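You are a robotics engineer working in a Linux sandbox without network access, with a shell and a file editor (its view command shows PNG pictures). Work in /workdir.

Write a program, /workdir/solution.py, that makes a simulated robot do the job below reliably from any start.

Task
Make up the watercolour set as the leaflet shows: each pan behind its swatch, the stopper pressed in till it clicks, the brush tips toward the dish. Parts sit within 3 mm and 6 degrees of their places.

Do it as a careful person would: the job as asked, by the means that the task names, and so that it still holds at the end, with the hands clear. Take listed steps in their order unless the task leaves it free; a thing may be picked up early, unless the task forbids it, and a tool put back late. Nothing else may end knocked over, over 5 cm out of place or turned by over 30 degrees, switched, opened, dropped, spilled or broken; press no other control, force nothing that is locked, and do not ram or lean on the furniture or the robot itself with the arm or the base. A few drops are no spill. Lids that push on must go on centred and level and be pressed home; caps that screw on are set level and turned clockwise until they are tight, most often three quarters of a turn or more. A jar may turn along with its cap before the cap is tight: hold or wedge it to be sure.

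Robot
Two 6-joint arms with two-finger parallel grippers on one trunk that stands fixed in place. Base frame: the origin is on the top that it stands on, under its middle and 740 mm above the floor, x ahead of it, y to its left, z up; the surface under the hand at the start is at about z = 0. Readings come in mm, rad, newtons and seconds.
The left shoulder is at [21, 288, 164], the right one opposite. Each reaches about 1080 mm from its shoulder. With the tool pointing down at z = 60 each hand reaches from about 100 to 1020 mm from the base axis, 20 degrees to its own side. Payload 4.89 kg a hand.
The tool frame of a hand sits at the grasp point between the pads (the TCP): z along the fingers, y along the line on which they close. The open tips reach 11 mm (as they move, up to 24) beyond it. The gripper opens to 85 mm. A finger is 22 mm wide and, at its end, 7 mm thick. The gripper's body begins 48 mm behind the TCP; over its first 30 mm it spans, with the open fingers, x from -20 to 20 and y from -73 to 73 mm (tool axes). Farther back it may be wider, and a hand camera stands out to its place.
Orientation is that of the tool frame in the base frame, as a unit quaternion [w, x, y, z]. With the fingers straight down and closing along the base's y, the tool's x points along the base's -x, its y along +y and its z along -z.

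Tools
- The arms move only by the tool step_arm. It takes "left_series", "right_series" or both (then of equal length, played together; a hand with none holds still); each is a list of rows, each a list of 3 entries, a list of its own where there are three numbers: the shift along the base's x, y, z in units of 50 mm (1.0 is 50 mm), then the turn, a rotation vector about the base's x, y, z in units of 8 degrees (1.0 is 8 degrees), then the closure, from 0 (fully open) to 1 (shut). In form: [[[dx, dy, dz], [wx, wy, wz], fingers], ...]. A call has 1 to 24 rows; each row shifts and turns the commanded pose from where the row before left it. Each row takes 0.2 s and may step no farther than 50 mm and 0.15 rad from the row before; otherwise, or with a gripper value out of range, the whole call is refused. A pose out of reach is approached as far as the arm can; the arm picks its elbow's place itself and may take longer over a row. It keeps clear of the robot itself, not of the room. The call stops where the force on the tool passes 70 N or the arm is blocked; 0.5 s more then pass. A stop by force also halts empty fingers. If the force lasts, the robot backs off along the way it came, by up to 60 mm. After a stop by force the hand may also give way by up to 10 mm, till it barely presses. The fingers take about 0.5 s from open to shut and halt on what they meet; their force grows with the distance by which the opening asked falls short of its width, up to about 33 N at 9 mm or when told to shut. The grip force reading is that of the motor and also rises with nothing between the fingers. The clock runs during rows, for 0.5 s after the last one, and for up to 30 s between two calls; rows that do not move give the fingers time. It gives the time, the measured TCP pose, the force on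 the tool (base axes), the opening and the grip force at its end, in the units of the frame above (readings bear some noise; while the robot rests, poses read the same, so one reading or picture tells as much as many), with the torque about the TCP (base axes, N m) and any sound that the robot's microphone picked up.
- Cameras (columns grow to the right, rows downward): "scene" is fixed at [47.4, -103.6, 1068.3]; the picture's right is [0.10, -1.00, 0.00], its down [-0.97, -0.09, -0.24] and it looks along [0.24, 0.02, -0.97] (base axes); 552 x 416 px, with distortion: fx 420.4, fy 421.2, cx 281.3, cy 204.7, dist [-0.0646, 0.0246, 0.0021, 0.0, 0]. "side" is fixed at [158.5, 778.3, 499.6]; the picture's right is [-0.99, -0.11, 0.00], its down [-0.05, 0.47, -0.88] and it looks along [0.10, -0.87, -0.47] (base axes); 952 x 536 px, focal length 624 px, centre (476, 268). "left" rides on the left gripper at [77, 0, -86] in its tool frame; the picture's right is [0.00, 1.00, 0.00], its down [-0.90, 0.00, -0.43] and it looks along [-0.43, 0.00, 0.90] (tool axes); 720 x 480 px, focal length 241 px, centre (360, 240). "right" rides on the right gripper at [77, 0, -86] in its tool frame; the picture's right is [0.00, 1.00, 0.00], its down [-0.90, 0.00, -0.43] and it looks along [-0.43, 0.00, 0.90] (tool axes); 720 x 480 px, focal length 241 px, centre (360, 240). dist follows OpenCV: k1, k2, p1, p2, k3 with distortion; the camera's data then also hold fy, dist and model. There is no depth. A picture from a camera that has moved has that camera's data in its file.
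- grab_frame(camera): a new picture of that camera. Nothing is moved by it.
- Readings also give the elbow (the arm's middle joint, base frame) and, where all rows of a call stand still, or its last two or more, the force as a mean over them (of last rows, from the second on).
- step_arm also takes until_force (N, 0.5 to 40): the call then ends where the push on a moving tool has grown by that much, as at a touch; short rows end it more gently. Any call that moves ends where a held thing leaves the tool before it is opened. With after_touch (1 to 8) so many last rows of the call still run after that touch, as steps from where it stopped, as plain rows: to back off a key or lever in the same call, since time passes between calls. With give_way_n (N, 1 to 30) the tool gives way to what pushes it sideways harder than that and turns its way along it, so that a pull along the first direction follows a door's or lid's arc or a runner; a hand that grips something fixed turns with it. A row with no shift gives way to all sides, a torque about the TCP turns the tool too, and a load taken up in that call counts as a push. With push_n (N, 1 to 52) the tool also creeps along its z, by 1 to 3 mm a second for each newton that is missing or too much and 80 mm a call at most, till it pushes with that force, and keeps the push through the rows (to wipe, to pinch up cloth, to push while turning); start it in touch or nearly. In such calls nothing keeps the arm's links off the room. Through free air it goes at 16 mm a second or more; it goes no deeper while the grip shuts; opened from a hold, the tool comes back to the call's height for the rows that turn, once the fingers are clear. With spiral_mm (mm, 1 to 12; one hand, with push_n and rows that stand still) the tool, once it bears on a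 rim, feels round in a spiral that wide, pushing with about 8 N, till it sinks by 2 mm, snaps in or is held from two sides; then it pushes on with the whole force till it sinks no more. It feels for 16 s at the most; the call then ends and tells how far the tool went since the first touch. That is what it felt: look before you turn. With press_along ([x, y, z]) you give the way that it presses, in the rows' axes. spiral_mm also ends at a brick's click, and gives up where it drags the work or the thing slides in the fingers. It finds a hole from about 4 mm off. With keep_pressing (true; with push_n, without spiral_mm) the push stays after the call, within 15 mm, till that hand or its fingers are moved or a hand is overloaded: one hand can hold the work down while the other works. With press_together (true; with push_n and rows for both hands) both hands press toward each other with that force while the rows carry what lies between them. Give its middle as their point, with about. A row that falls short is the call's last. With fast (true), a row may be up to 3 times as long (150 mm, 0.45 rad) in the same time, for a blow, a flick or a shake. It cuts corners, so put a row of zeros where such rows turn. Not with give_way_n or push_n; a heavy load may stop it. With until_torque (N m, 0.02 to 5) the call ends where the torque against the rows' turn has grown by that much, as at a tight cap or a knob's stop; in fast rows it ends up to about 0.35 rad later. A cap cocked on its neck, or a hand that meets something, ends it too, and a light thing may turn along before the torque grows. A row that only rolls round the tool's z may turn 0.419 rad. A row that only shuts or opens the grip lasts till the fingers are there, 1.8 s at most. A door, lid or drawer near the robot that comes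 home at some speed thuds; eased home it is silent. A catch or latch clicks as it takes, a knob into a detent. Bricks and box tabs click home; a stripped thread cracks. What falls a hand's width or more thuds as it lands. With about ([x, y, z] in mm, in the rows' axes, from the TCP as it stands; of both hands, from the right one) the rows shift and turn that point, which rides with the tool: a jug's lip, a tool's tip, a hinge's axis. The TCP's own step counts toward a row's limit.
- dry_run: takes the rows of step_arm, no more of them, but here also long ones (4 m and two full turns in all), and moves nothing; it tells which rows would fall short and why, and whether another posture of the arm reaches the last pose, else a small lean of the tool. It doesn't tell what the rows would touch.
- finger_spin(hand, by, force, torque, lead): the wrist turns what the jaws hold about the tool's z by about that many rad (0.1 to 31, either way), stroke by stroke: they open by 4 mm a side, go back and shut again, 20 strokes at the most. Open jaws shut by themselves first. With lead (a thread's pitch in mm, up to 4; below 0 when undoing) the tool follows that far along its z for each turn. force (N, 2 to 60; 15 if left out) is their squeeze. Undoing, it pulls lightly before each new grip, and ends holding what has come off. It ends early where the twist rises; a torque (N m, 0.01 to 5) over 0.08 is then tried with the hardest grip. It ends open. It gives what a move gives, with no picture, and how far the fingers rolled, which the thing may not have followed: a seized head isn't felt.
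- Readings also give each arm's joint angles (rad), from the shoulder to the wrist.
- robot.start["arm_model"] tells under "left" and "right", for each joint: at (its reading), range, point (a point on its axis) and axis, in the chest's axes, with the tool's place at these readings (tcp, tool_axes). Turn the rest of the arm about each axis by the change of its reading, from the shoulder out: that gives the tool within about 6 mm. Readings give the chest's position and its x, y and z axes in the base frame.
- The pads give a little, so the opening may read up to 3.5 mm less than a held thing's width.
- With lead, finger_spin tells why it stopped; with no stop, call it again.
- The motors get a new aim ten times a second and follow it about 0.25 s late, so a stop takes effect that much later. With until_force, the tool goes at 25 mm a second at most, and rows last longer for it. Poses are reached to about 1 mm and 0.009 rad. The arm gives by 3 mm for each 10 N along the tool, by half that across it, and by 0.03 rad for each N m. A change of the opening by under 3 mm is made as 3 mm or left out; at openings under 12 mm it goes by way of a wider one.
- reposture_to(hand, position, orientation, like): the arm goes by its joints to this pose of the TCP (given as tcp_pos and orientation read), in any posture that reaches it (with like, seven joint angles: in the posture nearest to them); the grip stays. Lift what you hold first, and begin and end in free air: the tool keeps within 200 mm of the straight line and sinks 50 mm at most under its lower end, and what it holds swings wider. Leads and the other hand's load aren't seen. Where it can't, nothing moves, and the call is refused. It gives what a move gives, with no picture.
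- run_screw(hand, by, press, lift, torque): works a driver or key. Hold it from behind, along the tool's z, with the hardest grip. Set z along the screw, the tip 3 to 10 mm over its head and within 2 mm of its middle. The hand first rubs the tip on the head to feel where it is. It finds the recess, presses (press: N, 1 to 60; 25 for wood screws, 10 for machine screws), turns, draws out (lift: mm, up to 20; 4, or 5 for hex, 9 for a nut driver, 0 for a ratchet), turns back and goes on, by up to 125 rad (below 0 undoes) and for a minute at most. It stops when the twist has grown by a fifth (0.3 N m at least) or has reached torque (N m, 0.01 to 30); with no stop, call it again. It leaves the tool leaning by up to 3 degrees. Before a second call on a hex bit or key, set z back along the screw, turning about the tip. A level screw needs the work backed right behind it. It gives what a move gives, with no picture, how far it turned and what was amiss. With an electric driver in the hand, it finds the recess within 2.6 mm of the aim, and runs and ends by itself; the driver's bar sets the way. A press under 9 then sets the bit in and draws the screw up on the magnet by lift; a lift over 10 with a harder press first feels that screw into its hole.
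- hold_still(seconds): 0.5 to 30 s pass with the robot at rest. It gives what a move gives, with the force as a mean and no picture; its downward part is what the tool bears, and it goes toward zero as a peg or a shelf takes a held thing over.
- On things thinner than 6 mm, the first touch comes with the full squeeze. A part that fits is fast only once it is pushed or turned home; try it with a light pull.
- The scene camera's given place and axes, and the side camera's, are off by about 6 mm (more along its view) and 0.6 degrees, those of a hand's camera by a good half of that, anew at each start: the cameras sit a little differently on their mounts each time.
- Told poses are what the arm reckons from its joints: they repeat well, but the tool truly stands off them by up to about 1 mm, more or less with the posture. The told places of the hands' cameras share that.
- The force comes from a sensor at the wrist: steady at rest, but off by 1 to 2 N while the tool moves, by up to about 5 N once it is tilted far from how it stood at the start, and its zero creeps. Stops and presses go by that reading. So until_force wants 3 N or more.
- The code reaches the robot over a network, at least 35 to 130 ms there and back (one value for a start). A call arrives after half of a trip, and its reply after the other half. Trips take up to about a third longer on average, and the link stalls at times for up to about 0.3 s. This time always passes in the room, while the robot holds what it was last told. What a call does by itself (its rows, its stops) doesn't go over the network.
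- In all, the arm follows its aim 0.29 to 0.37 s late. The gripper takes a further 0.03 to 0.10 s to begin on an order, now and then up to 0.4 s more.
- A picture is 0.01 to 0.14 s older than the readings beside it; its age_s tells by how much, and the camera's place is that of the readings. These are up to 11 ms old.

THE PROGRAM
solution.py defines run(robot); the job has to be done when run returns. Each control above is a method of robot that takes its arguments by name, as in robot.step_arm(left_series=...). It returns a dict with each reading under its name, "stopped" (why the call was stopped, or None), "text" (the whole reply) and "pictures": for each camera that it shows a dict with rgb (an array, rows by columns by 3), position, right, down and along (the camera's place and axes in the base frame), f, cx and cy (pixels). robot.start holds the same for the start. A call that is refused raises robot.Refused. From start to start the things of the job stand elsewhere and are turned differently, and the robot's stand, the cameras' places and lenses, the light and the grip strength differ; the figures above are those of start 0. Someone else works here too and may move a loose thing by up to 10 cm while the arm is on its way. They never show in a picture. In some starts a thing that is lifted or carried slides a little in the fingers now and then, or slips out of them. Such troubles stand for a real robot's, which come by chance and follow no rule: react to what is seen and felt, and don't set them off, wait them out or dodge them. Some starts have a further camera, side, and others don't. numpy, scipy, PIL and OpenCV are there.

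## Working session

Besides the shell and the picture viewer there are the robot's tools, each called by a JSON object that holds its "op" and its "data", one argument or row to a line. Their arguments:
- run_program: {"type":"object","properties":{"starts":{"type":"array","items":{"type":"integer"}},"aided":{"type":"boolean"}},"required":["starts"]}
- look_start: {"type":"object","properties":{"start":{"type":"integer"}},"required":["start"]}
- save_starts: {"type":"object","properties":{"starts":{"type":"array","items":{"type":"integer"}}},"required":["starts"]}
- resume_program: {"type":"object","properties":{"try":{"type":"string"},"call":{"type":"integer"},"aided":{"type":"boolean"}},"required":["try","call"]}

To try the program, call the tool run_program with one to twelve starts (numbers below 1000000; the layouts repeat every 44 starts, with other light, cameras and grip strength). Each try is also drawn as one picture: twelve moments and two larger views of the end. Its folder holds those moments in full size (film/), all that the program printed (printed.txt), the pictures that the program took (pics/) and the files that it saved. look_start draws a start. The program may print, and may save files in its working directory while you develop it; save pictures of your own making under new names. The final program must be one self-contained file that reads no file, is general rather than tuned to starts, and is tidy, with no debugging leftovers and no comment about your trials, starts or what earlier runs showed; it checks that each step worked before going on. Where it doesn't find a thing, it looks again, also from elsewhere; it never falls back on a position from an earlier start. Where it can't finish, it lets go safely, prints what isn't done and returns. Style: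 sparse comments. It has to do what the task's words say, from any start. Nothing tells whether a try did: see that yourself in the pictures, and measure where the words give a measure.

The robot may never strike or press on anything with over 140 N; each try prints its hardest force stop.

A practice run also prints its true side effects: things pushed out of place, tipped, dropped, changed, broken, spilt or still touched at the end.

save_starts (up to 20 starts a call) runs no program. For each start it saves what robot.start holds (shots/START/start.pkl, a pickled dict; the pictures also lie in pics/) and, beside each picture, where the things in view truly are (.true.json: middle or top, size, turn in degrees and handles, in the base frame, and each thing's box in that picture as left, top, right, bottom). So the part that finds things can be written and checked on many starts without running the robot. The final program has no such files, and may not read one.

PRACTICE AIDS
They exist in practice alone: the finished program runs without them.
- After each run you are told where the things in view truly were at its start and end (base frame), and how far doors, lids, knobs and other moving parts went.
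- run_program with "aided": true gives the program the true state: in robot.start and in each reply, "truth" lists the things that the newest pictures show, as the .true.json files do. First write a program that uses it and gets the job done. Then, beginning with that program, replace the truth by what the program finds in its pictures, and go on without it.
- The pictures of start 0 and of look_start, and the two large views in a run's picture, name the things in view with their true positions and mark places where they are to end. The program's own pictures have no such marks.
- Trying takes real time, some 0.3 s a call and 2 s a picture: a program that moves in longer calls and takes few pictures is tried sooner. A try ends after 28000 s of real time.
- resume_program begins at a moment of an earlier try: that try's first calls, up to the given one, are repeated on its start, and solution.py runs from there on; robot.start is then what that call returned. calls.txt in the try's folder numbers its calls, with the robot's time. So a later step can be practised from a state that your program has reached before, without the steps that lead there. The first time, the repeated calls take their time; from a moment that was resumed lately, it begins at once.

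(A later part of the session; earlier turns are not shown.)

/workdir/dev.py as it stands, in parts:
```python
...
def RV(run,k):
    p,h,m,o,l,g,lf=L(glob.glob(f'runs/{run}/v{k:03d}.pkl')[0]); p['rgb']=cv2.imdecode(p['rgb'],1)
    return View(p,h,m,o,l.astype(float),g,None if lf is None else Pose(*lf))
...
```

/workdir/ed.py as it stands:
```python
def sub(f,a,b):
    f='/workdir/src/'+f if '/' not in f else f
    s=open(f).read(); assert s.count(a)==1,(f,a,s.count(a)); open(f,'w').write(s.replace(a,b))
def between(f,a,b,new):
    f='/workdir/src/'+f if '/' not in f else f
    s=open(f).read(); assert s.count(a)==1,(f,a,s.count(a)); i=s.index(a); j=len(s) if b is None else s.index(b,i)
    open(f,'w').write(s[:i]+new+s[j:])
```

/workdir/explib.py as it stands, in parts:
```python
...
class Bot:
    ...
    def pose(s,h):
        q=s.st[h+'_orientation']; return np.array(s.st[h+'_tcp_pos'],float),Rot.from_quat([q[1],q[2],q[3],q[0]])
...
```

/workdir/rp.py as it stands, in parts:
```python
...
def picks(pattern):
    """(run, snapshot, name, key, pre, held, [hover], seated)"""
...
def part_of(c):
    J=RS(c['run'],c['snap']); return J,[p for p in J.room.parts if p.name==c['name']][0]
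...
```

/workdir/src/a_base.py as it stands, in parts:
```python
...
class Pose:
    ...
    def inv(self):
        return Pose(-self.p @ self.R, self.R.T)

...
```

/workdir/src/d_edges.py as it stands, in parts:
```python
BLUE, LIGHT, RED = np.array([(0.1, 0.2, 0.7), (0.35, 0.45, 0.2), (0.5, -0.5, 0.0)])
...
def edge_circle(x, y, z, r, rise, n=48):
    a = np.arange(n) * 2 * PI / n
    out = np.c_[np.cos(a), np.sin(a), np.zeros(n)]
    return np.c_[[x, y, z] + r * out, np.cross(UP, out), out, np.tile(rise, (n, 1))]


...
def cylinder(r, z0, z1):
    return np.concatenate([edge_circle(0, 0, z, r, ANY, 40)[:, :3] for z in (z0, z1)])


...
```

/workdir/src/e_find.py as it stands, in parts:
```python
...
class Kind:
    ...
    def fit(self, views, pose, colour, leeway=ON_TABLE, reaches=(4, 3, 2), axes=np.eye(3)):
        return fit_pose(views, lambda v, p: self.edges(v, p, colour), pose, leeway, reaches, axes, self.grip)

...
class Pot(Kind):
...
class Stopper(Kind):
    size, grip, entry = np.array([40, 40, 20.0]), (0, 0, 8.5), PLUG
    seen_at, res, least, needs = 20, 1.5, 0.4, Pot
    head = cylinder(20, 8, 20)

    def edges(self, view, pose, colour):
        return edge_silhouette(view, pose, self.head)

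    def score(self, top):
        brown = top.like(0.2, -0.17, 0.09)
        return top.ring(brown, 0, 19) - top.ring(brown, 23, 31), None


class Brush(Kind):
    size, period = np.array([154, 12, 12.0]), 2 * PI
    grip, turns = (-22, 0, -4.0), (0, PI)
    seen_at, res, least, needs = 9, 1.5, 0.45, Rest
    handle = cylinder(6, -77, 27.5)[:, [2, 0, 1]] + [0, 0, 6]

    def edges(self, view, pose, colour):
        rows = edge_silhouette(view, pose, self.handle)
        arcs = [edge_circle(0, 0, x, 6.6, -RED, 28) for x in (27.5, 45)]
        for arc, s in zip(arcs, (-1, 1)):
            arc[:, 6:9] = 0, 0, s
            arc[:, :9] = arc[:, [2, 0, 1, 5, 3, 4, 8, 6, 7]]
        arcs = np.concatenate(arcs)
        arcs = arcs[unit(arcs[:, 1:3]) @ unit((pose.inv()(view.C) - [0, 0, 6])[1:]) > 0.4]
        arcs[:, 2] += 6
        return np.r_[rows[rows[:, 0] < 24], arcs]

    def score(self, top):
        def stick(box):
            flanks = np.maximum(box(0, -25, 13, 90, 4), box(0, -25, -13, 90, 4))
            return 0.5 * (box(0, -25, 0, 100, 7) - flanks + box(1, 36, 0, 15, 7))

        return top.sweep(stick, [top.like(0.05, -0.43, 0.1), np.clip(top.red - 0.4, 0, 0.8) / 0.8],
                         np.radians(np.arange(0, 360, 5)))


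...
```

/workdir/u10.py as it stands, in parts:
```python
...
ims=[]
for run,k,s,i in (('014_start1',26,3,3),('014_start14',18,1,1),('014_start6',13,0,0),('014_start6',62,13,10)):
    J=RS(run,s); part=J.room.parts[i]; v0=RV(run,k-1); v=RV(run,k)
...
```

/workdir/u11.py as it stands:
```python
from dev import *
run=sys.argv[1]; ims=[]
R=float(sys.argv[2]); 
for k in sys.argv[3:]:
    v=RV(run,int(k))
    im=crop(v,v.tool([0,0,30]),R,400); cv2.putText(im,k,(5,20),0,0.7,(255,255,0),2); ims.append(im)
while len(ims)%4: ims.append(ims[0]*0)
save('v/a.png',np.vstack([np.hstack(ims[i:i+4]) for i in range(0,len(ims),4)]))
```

View /workdir/v/b.png

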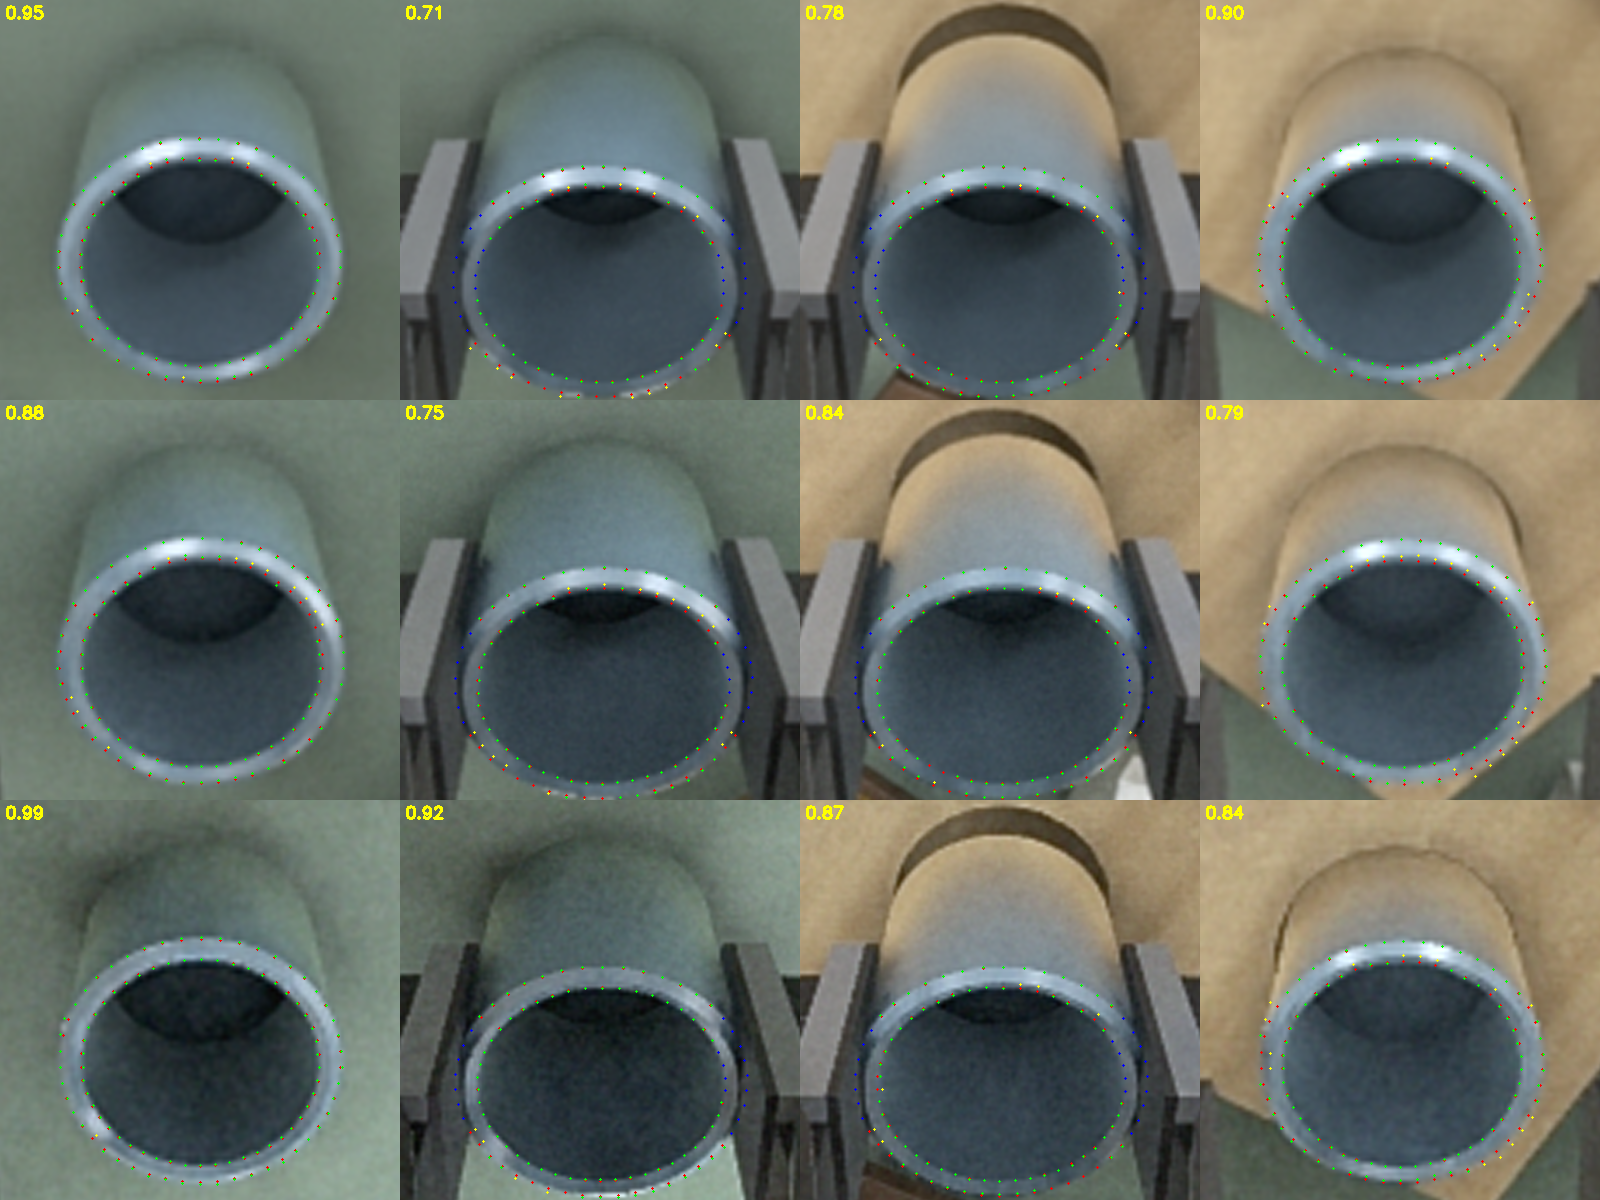

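View /workdir/v/a.png

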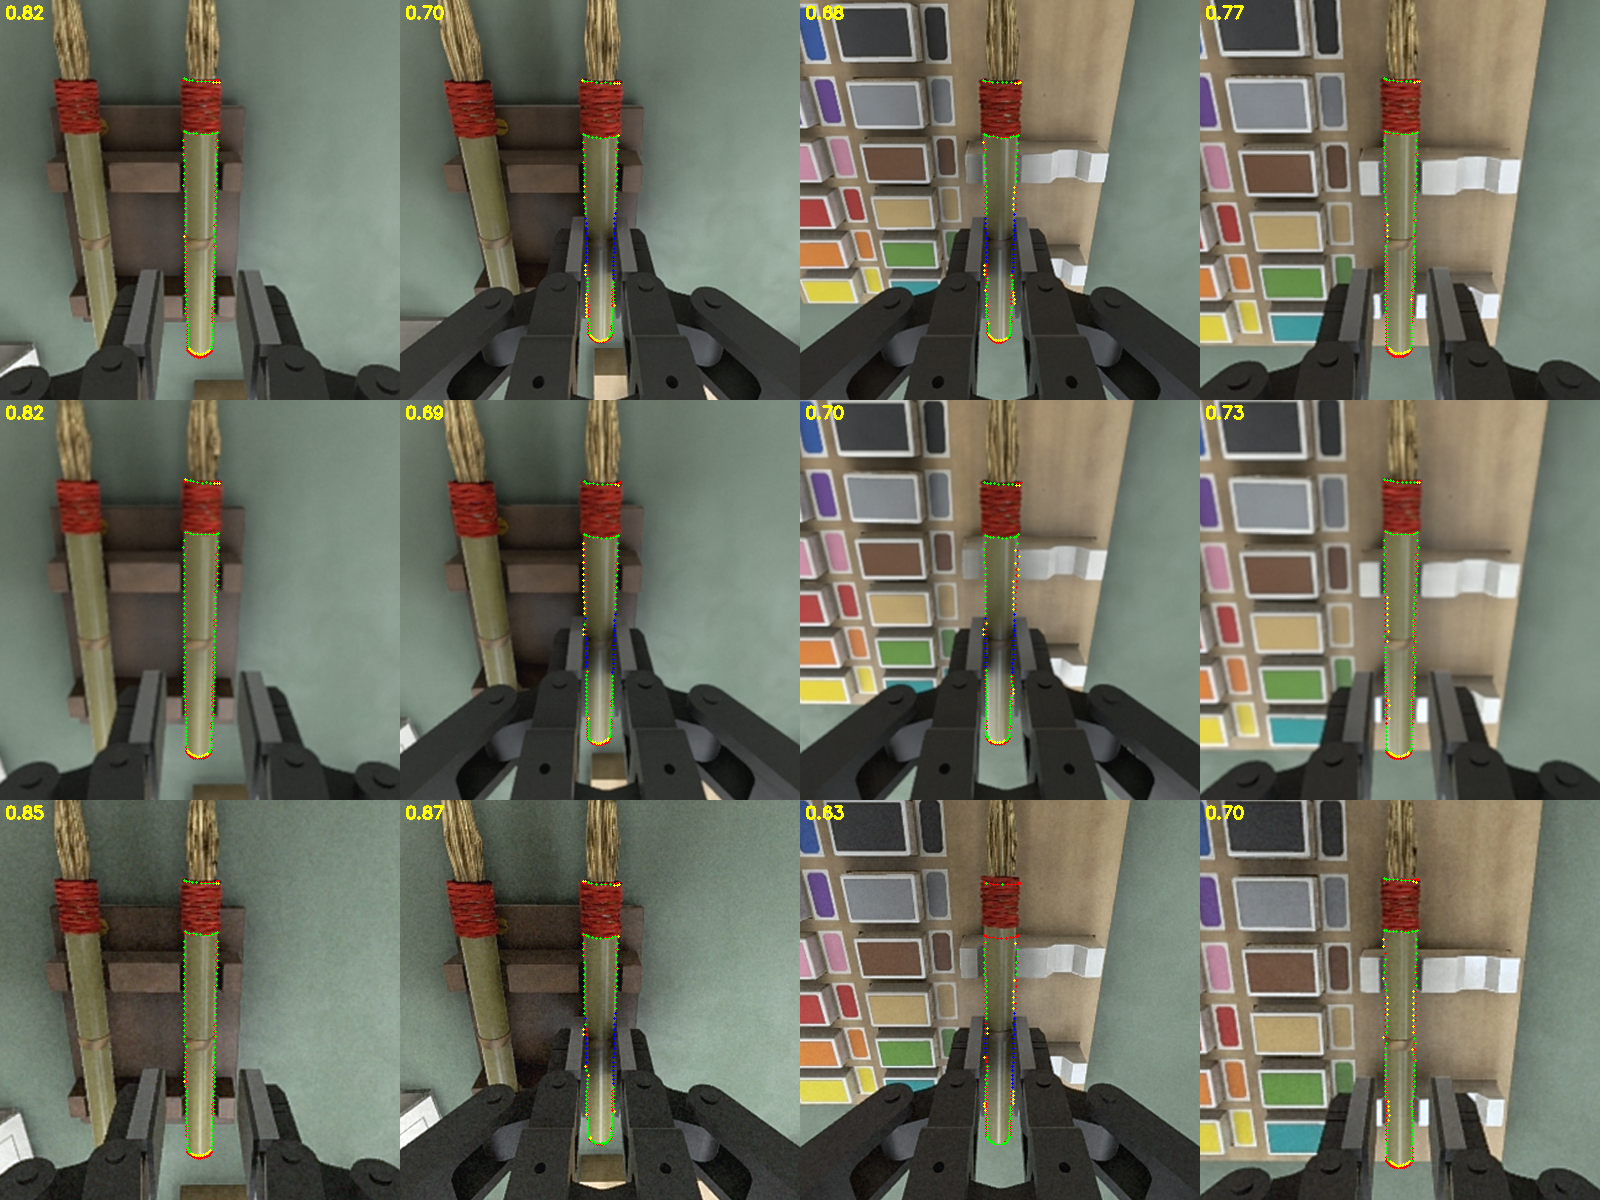

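```bash
cd /workdir && cat > u14.py <<'E'
from rp import *
def data(name):
    D=[]
    for c in picks('01[124]_start*'):
        if name in c['name'] and c['seated'] and c['run']!='014_start1':
            J,p=part_of(c); D.append((p.pose,J.room.tray@p.place,[RV(c['run'],k) for k in (c['pre'],c['held'],c['seated'])]))
    return D
def ev(K,D):
    s=[]
    for p,q,(a,b,c) in D:
        f=K.fit([a],p,None,reaches=(6,3,2)); g=K.fit([b],f.pose,None); h=K.fit([c],q,None); s.append((f.support,g.support,h.support,*(f.pose.inv()@g.pose).p[:2],*(q.inv()@h.pose).p[:2]))
    s=np.array(s); return s[:,:3].mean(),s.mean(0),s[:,:3].min(0),s[:,3:].std(0)
D=data('pot'); res=[]
for Ro,Ri,z in itertools.product((19.2,19.5,19.8,20),(16.4,16.7,17),(41.4,42)):
    Pot.edges=lambda s,v,p,c:np.r_[edge_circle(0,0,z,Ro,-BLUE),edge_circle(0,0,z,Ri,LIGHT)]
    res.append((*ev(POT,D),Ro,Ri,z))
for r in sorted(res,key=lambda r:-r[0])[:5]: print(r)
print(res[-1])
D=data('brush')[::2]; res=[]
for r,butt,ch in itertools.product((5.6,5.8,6),(-77,-76.5,-76),(0,1.5)):
    Brush.handle=np.r_[cylinder(r,butt+ch,27.5),cylinder(r-ch,butt,butt)][:,[2,0,1]]+[0,0,6]
    res.append((*ev(BRUSH,D),r,butt,ch))
for r in sorted(res,key=lambda r:-r[0])[:5]: print(r)
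print(res[12])
E
python u14.py | sed 's/np.float64//g; s/array//g'
```

```text
((0.7557200800773675), ([ 0.79,  0.66,  0.82,  0.11,  0.13, -0.11,  0.18]), ([0.  , 0.  , 0.73]), ([0.51, 0.42, 0.48, 0.45]), 20, 17, 42)
((0.7481299220598917), ([0.79, 0.64, 0.82, 0.18, 0.11, 0.15, 0.32]), ([0.  , 0.  , 0.72]), ([0.53, 0.49, 0.47, 0.46]), 20, 17, 41.4)
((0.7406907604648809), ([ 0.77,  0.62,  0.83,  0.09,  0.13, -0.19,  0.12]), ([0.  , 0.  , 0.76]), ([0.54, 0.39, 0.47, 0.45]), 19.8, 17, 42)
((0.7334229559822754), ([ 0.79,  0.59,  0.81,  0.1 ,  0.13, -0.05,  0.22]), ([0. , 0. , 0.7]), ([0.48, 0.41, 0.46, 0.45]), 20, 16.7, 42)
((0.6927831466821498), ([0.75, 0.52, 0.81, 0.18, 0.11, 0.08, 0.28]), ([0.  , 0.  , 0.75]), ([0.52, 0.46, 0.46, 0.46]), 19.8, 17, 41.4)
((0.7557200800773675), ([ 0.79,  0.66,  0.82,  0.11,  0.13, -0.11,  0.18]), ([0.  , 0.  , 0.73]), ([0.51, 0.42, 0.48, 0.45]), 20, 17, 42)
((0.8329602649887152), ([ 0.92,  0.82,  0.76, -0.16, -0.15, -0.1 , -0.31]), ([0.8 , 0.69, 0.14]), ([0.21, 0.49, 1.29, 0.72]), 6, -77, 1.5)
((0.827711146493532), ([ 0.93,  0.77,  0.78, -0.06, -0.15, -0.23, -0.3 ]), ([0.81, 0.6 , 0.17]), ([0.18, 0.48, 1.23, 0.72]), 6, -76.5, 1.5)
((0.8230854728303917), ([ 0.9 ,  0.81,  0.76, -0.14, -0.15, -0.43, -0.32]), ([0.78, 0.72, 0.18]), ([0.19, 0.48, 1.29, 0.74]), 6, -76, 0)
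((0.8115836820703708), ([ 0.93,  0.74,  0.77,  0.  , -0.16, -0.19, -0.32]), ([0.72, 0.58, 0.18]), ([0.16, 0.48, 1.43, 0.76]), 6, -76, 1.5)
((0.7791938810064141), ([ 0.83,  0.82,  0.69, -0.05, -0.14, -0.51, -0.32]), ([0.73, 0.72, 0.18]), ([0.16, 0.48, 1.06, 0.74]), 6, -76.5, 0)
((0.738307879902481), ([ 0.8 ,  0.77,  0.65, -0.02, -0.13, -0.44, -0.32]), ([0.65, 0.65, 0.2 ]), ([0.14, 0.48, 1.17, 0.75]), 6, -77, 0)
```

```bash
cd /workdir && python - <<'E'
from ed import *
sub('e_find.py',"    head = cylinder(20, 8, 20)\n","    head = np.r_[cylinder(20.5, 8, 19), cylinder(19.5, 19, 20)]\n")
sub('e_find.py',"    handle = cylinder(6, -77, 27.5)[:, [2, 0, 1]] + [0, 0, 6]\n","    handle = np.r_[cylinder(6, -75.5, 27.5), cylinder(4.5, -77, -76)][:, [2, 0, 1]] + [0, 0, 6]\n")
E
cat > u15.py <<'E'
from rp import *
import collections
base=hand_outline
C=[c for c in picks('014_start*') if 'pan' in c['name'] and c['hover'] and c['run']!='014_start1']
for extra in (-2.5,0,2):
    import dev; dev.hand_outline=lambda o:base(o+extra)
    G=collections.defaultdict(list)
    for c in C:
        J,p=part_of(c); f=PAN.fit([RV(c['run'],c['pre'])],p.pose,p.colour,reaches=(6,3,2)); v=RV(c['run'],c['held']); g=PAN.fit([v],f.pose,p.colour)
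        h=v.tool.inv()@g.pose
        G[c['run'],v.hand].append((v.tool.inv()(g.pose([0,0,15]))[1],g.support,g.count,(f.pose.inv()@g.pose).p[int(abs(c['key'][1])==90)]*(1 if c['key'][1] in (0,90) else -1)))
    print(extra)
    for k,a in G.items():
        a=np.array(a)
        if len(a)>2: print('  ',k,len(a),a.mean(0),a.std(0))
E
python u15.py
```

```text
-2.5
   ('014_start14', 'left') 10 [ 0.18  0.99 36.2   0.4 ] [0.18 0.01 4.83 0.23]
   ('014_start2', 'left') 12 [ 0.15  0.99 34.42  0.17] [0.16 0.03 4.42 0.22]
   ('014_start3', 'left') 9 [ 0.02  0.99 33.56  0.05] [0.17 0.02 2.5  0.27]
   ('014_start4', 'left') 10 [ 0.14  0.99 36.2   0.31] [0.16 0.01 3.79 0.19]
   ('014_start6', 'left') 10 [ 0.07  0.96 36.    0.11] [0.11 0.12 6.75 0.29]
   ('014_start7', 'left') 12 [ 0.15  0.95 34.42  0.09] [0.26 0.12 4.87 0.25]
   ('014_start8', 'right') 5 [ 0.6   1.   39.4   0.02] [0.06 0.   4.41 0.38]
   ('014_start8', 'left') 7 [ 0.3   1.   34.14  0.06] [0.32 0.   3.68 0.49]
0
   ('014_start14', 'left') 10 [ 0.09  0.98 48.8   0.4 ] [0.02 0.03 1.72 0.23]
   ('014_start2', 'left') 12 [ 0.14  0.99 49.75  0.17] [0.03 0.02 0.83 0.22]
   ('014_start3', 'left') 9 [ 0.19  0.98 49.    0.06] [0.03 0.03 1.49 0.27]
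   ('014_start4', 'left') 10 [ 0.17  1.   49.9   0.31] [0.03 0.01 0.3  0.19]
   ('014_start6', 'left') 10 [ 0.33  0.96 48.    0.11] [0.03 0.09 4.45 0.29]
   ('014_start7', 'left') 12 [ 0.19  0.97 48.67  0.14] [0.02 0.07 3.57 0.17]
   ('014_start8', 'right') 5 [ 0.83  0.99 49.    0.03] [0.04 0.01 0.63 0.38]
   ('014_start8', 'left') 7 [ 0.42  1.   49.86  0.06] [0.02 0.01 0.35 0.49]
2
   ('014_start14', 'left') 10 [ 0.09  0.98 48.8   0.4 ] [0.02 0.03 1.72 0.23]
   ('014_start2', 'left') 12 [ 0.14  0.99 49.75  0.17] [0.03 0.02 0.83 0.22]
   ('014_start3', 'left') 9 [ 0.19  0.98 49.    0.06] [0.03 0.03 1.49 0.27]
   ('014_start4', 'left') 10 [ 0.17  1.   49.9   0.31] [0.03 0.01 0.3  0.19]
   ('014_start6', 'left') 10 [ 0.33  0.96 48.    0.11] [0.03 0.09 4.45 0.29]
   ('014_start7', 'left') 12 [ 0.19  0.97 48.67  0.14] [0.02 0.07 3.57 0.17]
   ('014_start8', 'right') 5 [ 0.84  0.99 49.6   0.03] [0.03 0.01 0.49 0.38]
   ('014_start8', 'left') 7 [ 0.42  1.   49.86  0.06] [0.02 0.01 0.35 0.49]
```

```bash
cd /workdir && grep -A14 "plan brown pan" runs/014_start2/printed.txt | cut -c1-170 | head -16; python u11.py 014_start2 110 49 50 51 52; grep -B1 -A12 "plan blue pan" runs/014_start6/printed.txt | cut -c1-170 | head -14
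```

```text
[s9] plan brown pan ('left', 0, 0) 0 44.0 285.3 True
[v49] pre brown pan 1.0 50 [-0.74 -0.22  0.  ]
at [ 0.13 -0.52 -0.02]
grip 0.0 [-0.35  0.74  0.93]
brown pan: the fingers missed the brown pan
[v50] [v51] stock brown pan [463.06 426.81   0.  ] 74.78 1.0 0.27
[s10] plan brown pan ('left', 180, 0) 0 44.0 301.6 True
[v52] pre brown pan 1.0 50 [-0.27 -0.87  0.  ]
at [-0.06  0.28 -0.91]
grip 30.7 [-0.23  1.33  2.19]
[v53] held 1.0 [-0.52  0.5  29.16] bias [ 0.06 -0.   -0.1 ] [-0.   -0.52  0.03]
[v54]   tray 0.95 274 [ 0.01 -1.54 -0.14] 0.01
  hand 1.0 slid [ 0.07 -0.01 -2.29] [-0.01 -0.66 -0.06] rel [ 0.63 -0.35 14.76] [ 0.16 -0.9   0.36]
  down 0 miss [-0.79  0.65 -0.01] end [0.01 0.25 4.89] [-0.6  1.   0.6] stopped in row 5 ( None
[v55]   tray 0.99 270 [-0.17  0.23 -0.2 ] 0.06
  hand 1.0 slid [ 0.11 -0.   -2.25] [-0.01 -0.68 -0.06] rel [ 0.47 -0.12  4.74] [ 0.14 -0.05  0.29]
dry right hand would fall short: row 7, 8, 9, 10, 11, 12 (row 7: the arm would meet the other arm; short by 26.0 m
plan blue pan ('left', 180, -48) 0 44.0 193.3 True
[v35] pre blue pan 1.0 50 [ 0.15  0.15 -0.  ]
blue pan: the fingers met something at the blue pan
[v36] [v37] stock blue pan [175.25 394.72  -0.  ] 106.7 1.0 0.26
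stock beige pan [188.86 342.98   0.  ] 119.66 1.0 0.1
[s6] dry right hand would fall short: row 5, 6, 7, 8, 9, 10, 11, 12 (row 5: the arm would meet the other arm; short by 
dry right hand would fall short: row 7, 8, 9, 10, 11, 12, 13, 14 (row 7: the arm would meet the other arm; short b
dry right hand would fall short: row 5, 6, 7, 8, 9, 10, 11 (row 5: the arm would meet the other arm; short by 6.0 
dry right hand would fall short: row 3, 4, 5, 6, 7, 8 (row 3: the arm would meet the other arm; short by 7.0 mm an
dry right hand would fall short: row 6, 7, 8, 9, 10, 11, 12 (row 6: the arm would meet the other arm; short by 14.
dry right hand would fall short: row 4, 5, 6, 7, 8, 9, 10 (row 4: the arm would meet the other arm; short by 27.0 
dry right hand would fall short: row 5, 6, 7, 8, 9, 10 (row 5: the arm would meet the other arm; short by 24.0 mm 
dry right hand would fall short: row 5, 6, 7, 8, 9 (row 5: the arm would meet the other arm; short by 24.0 mm and 
```

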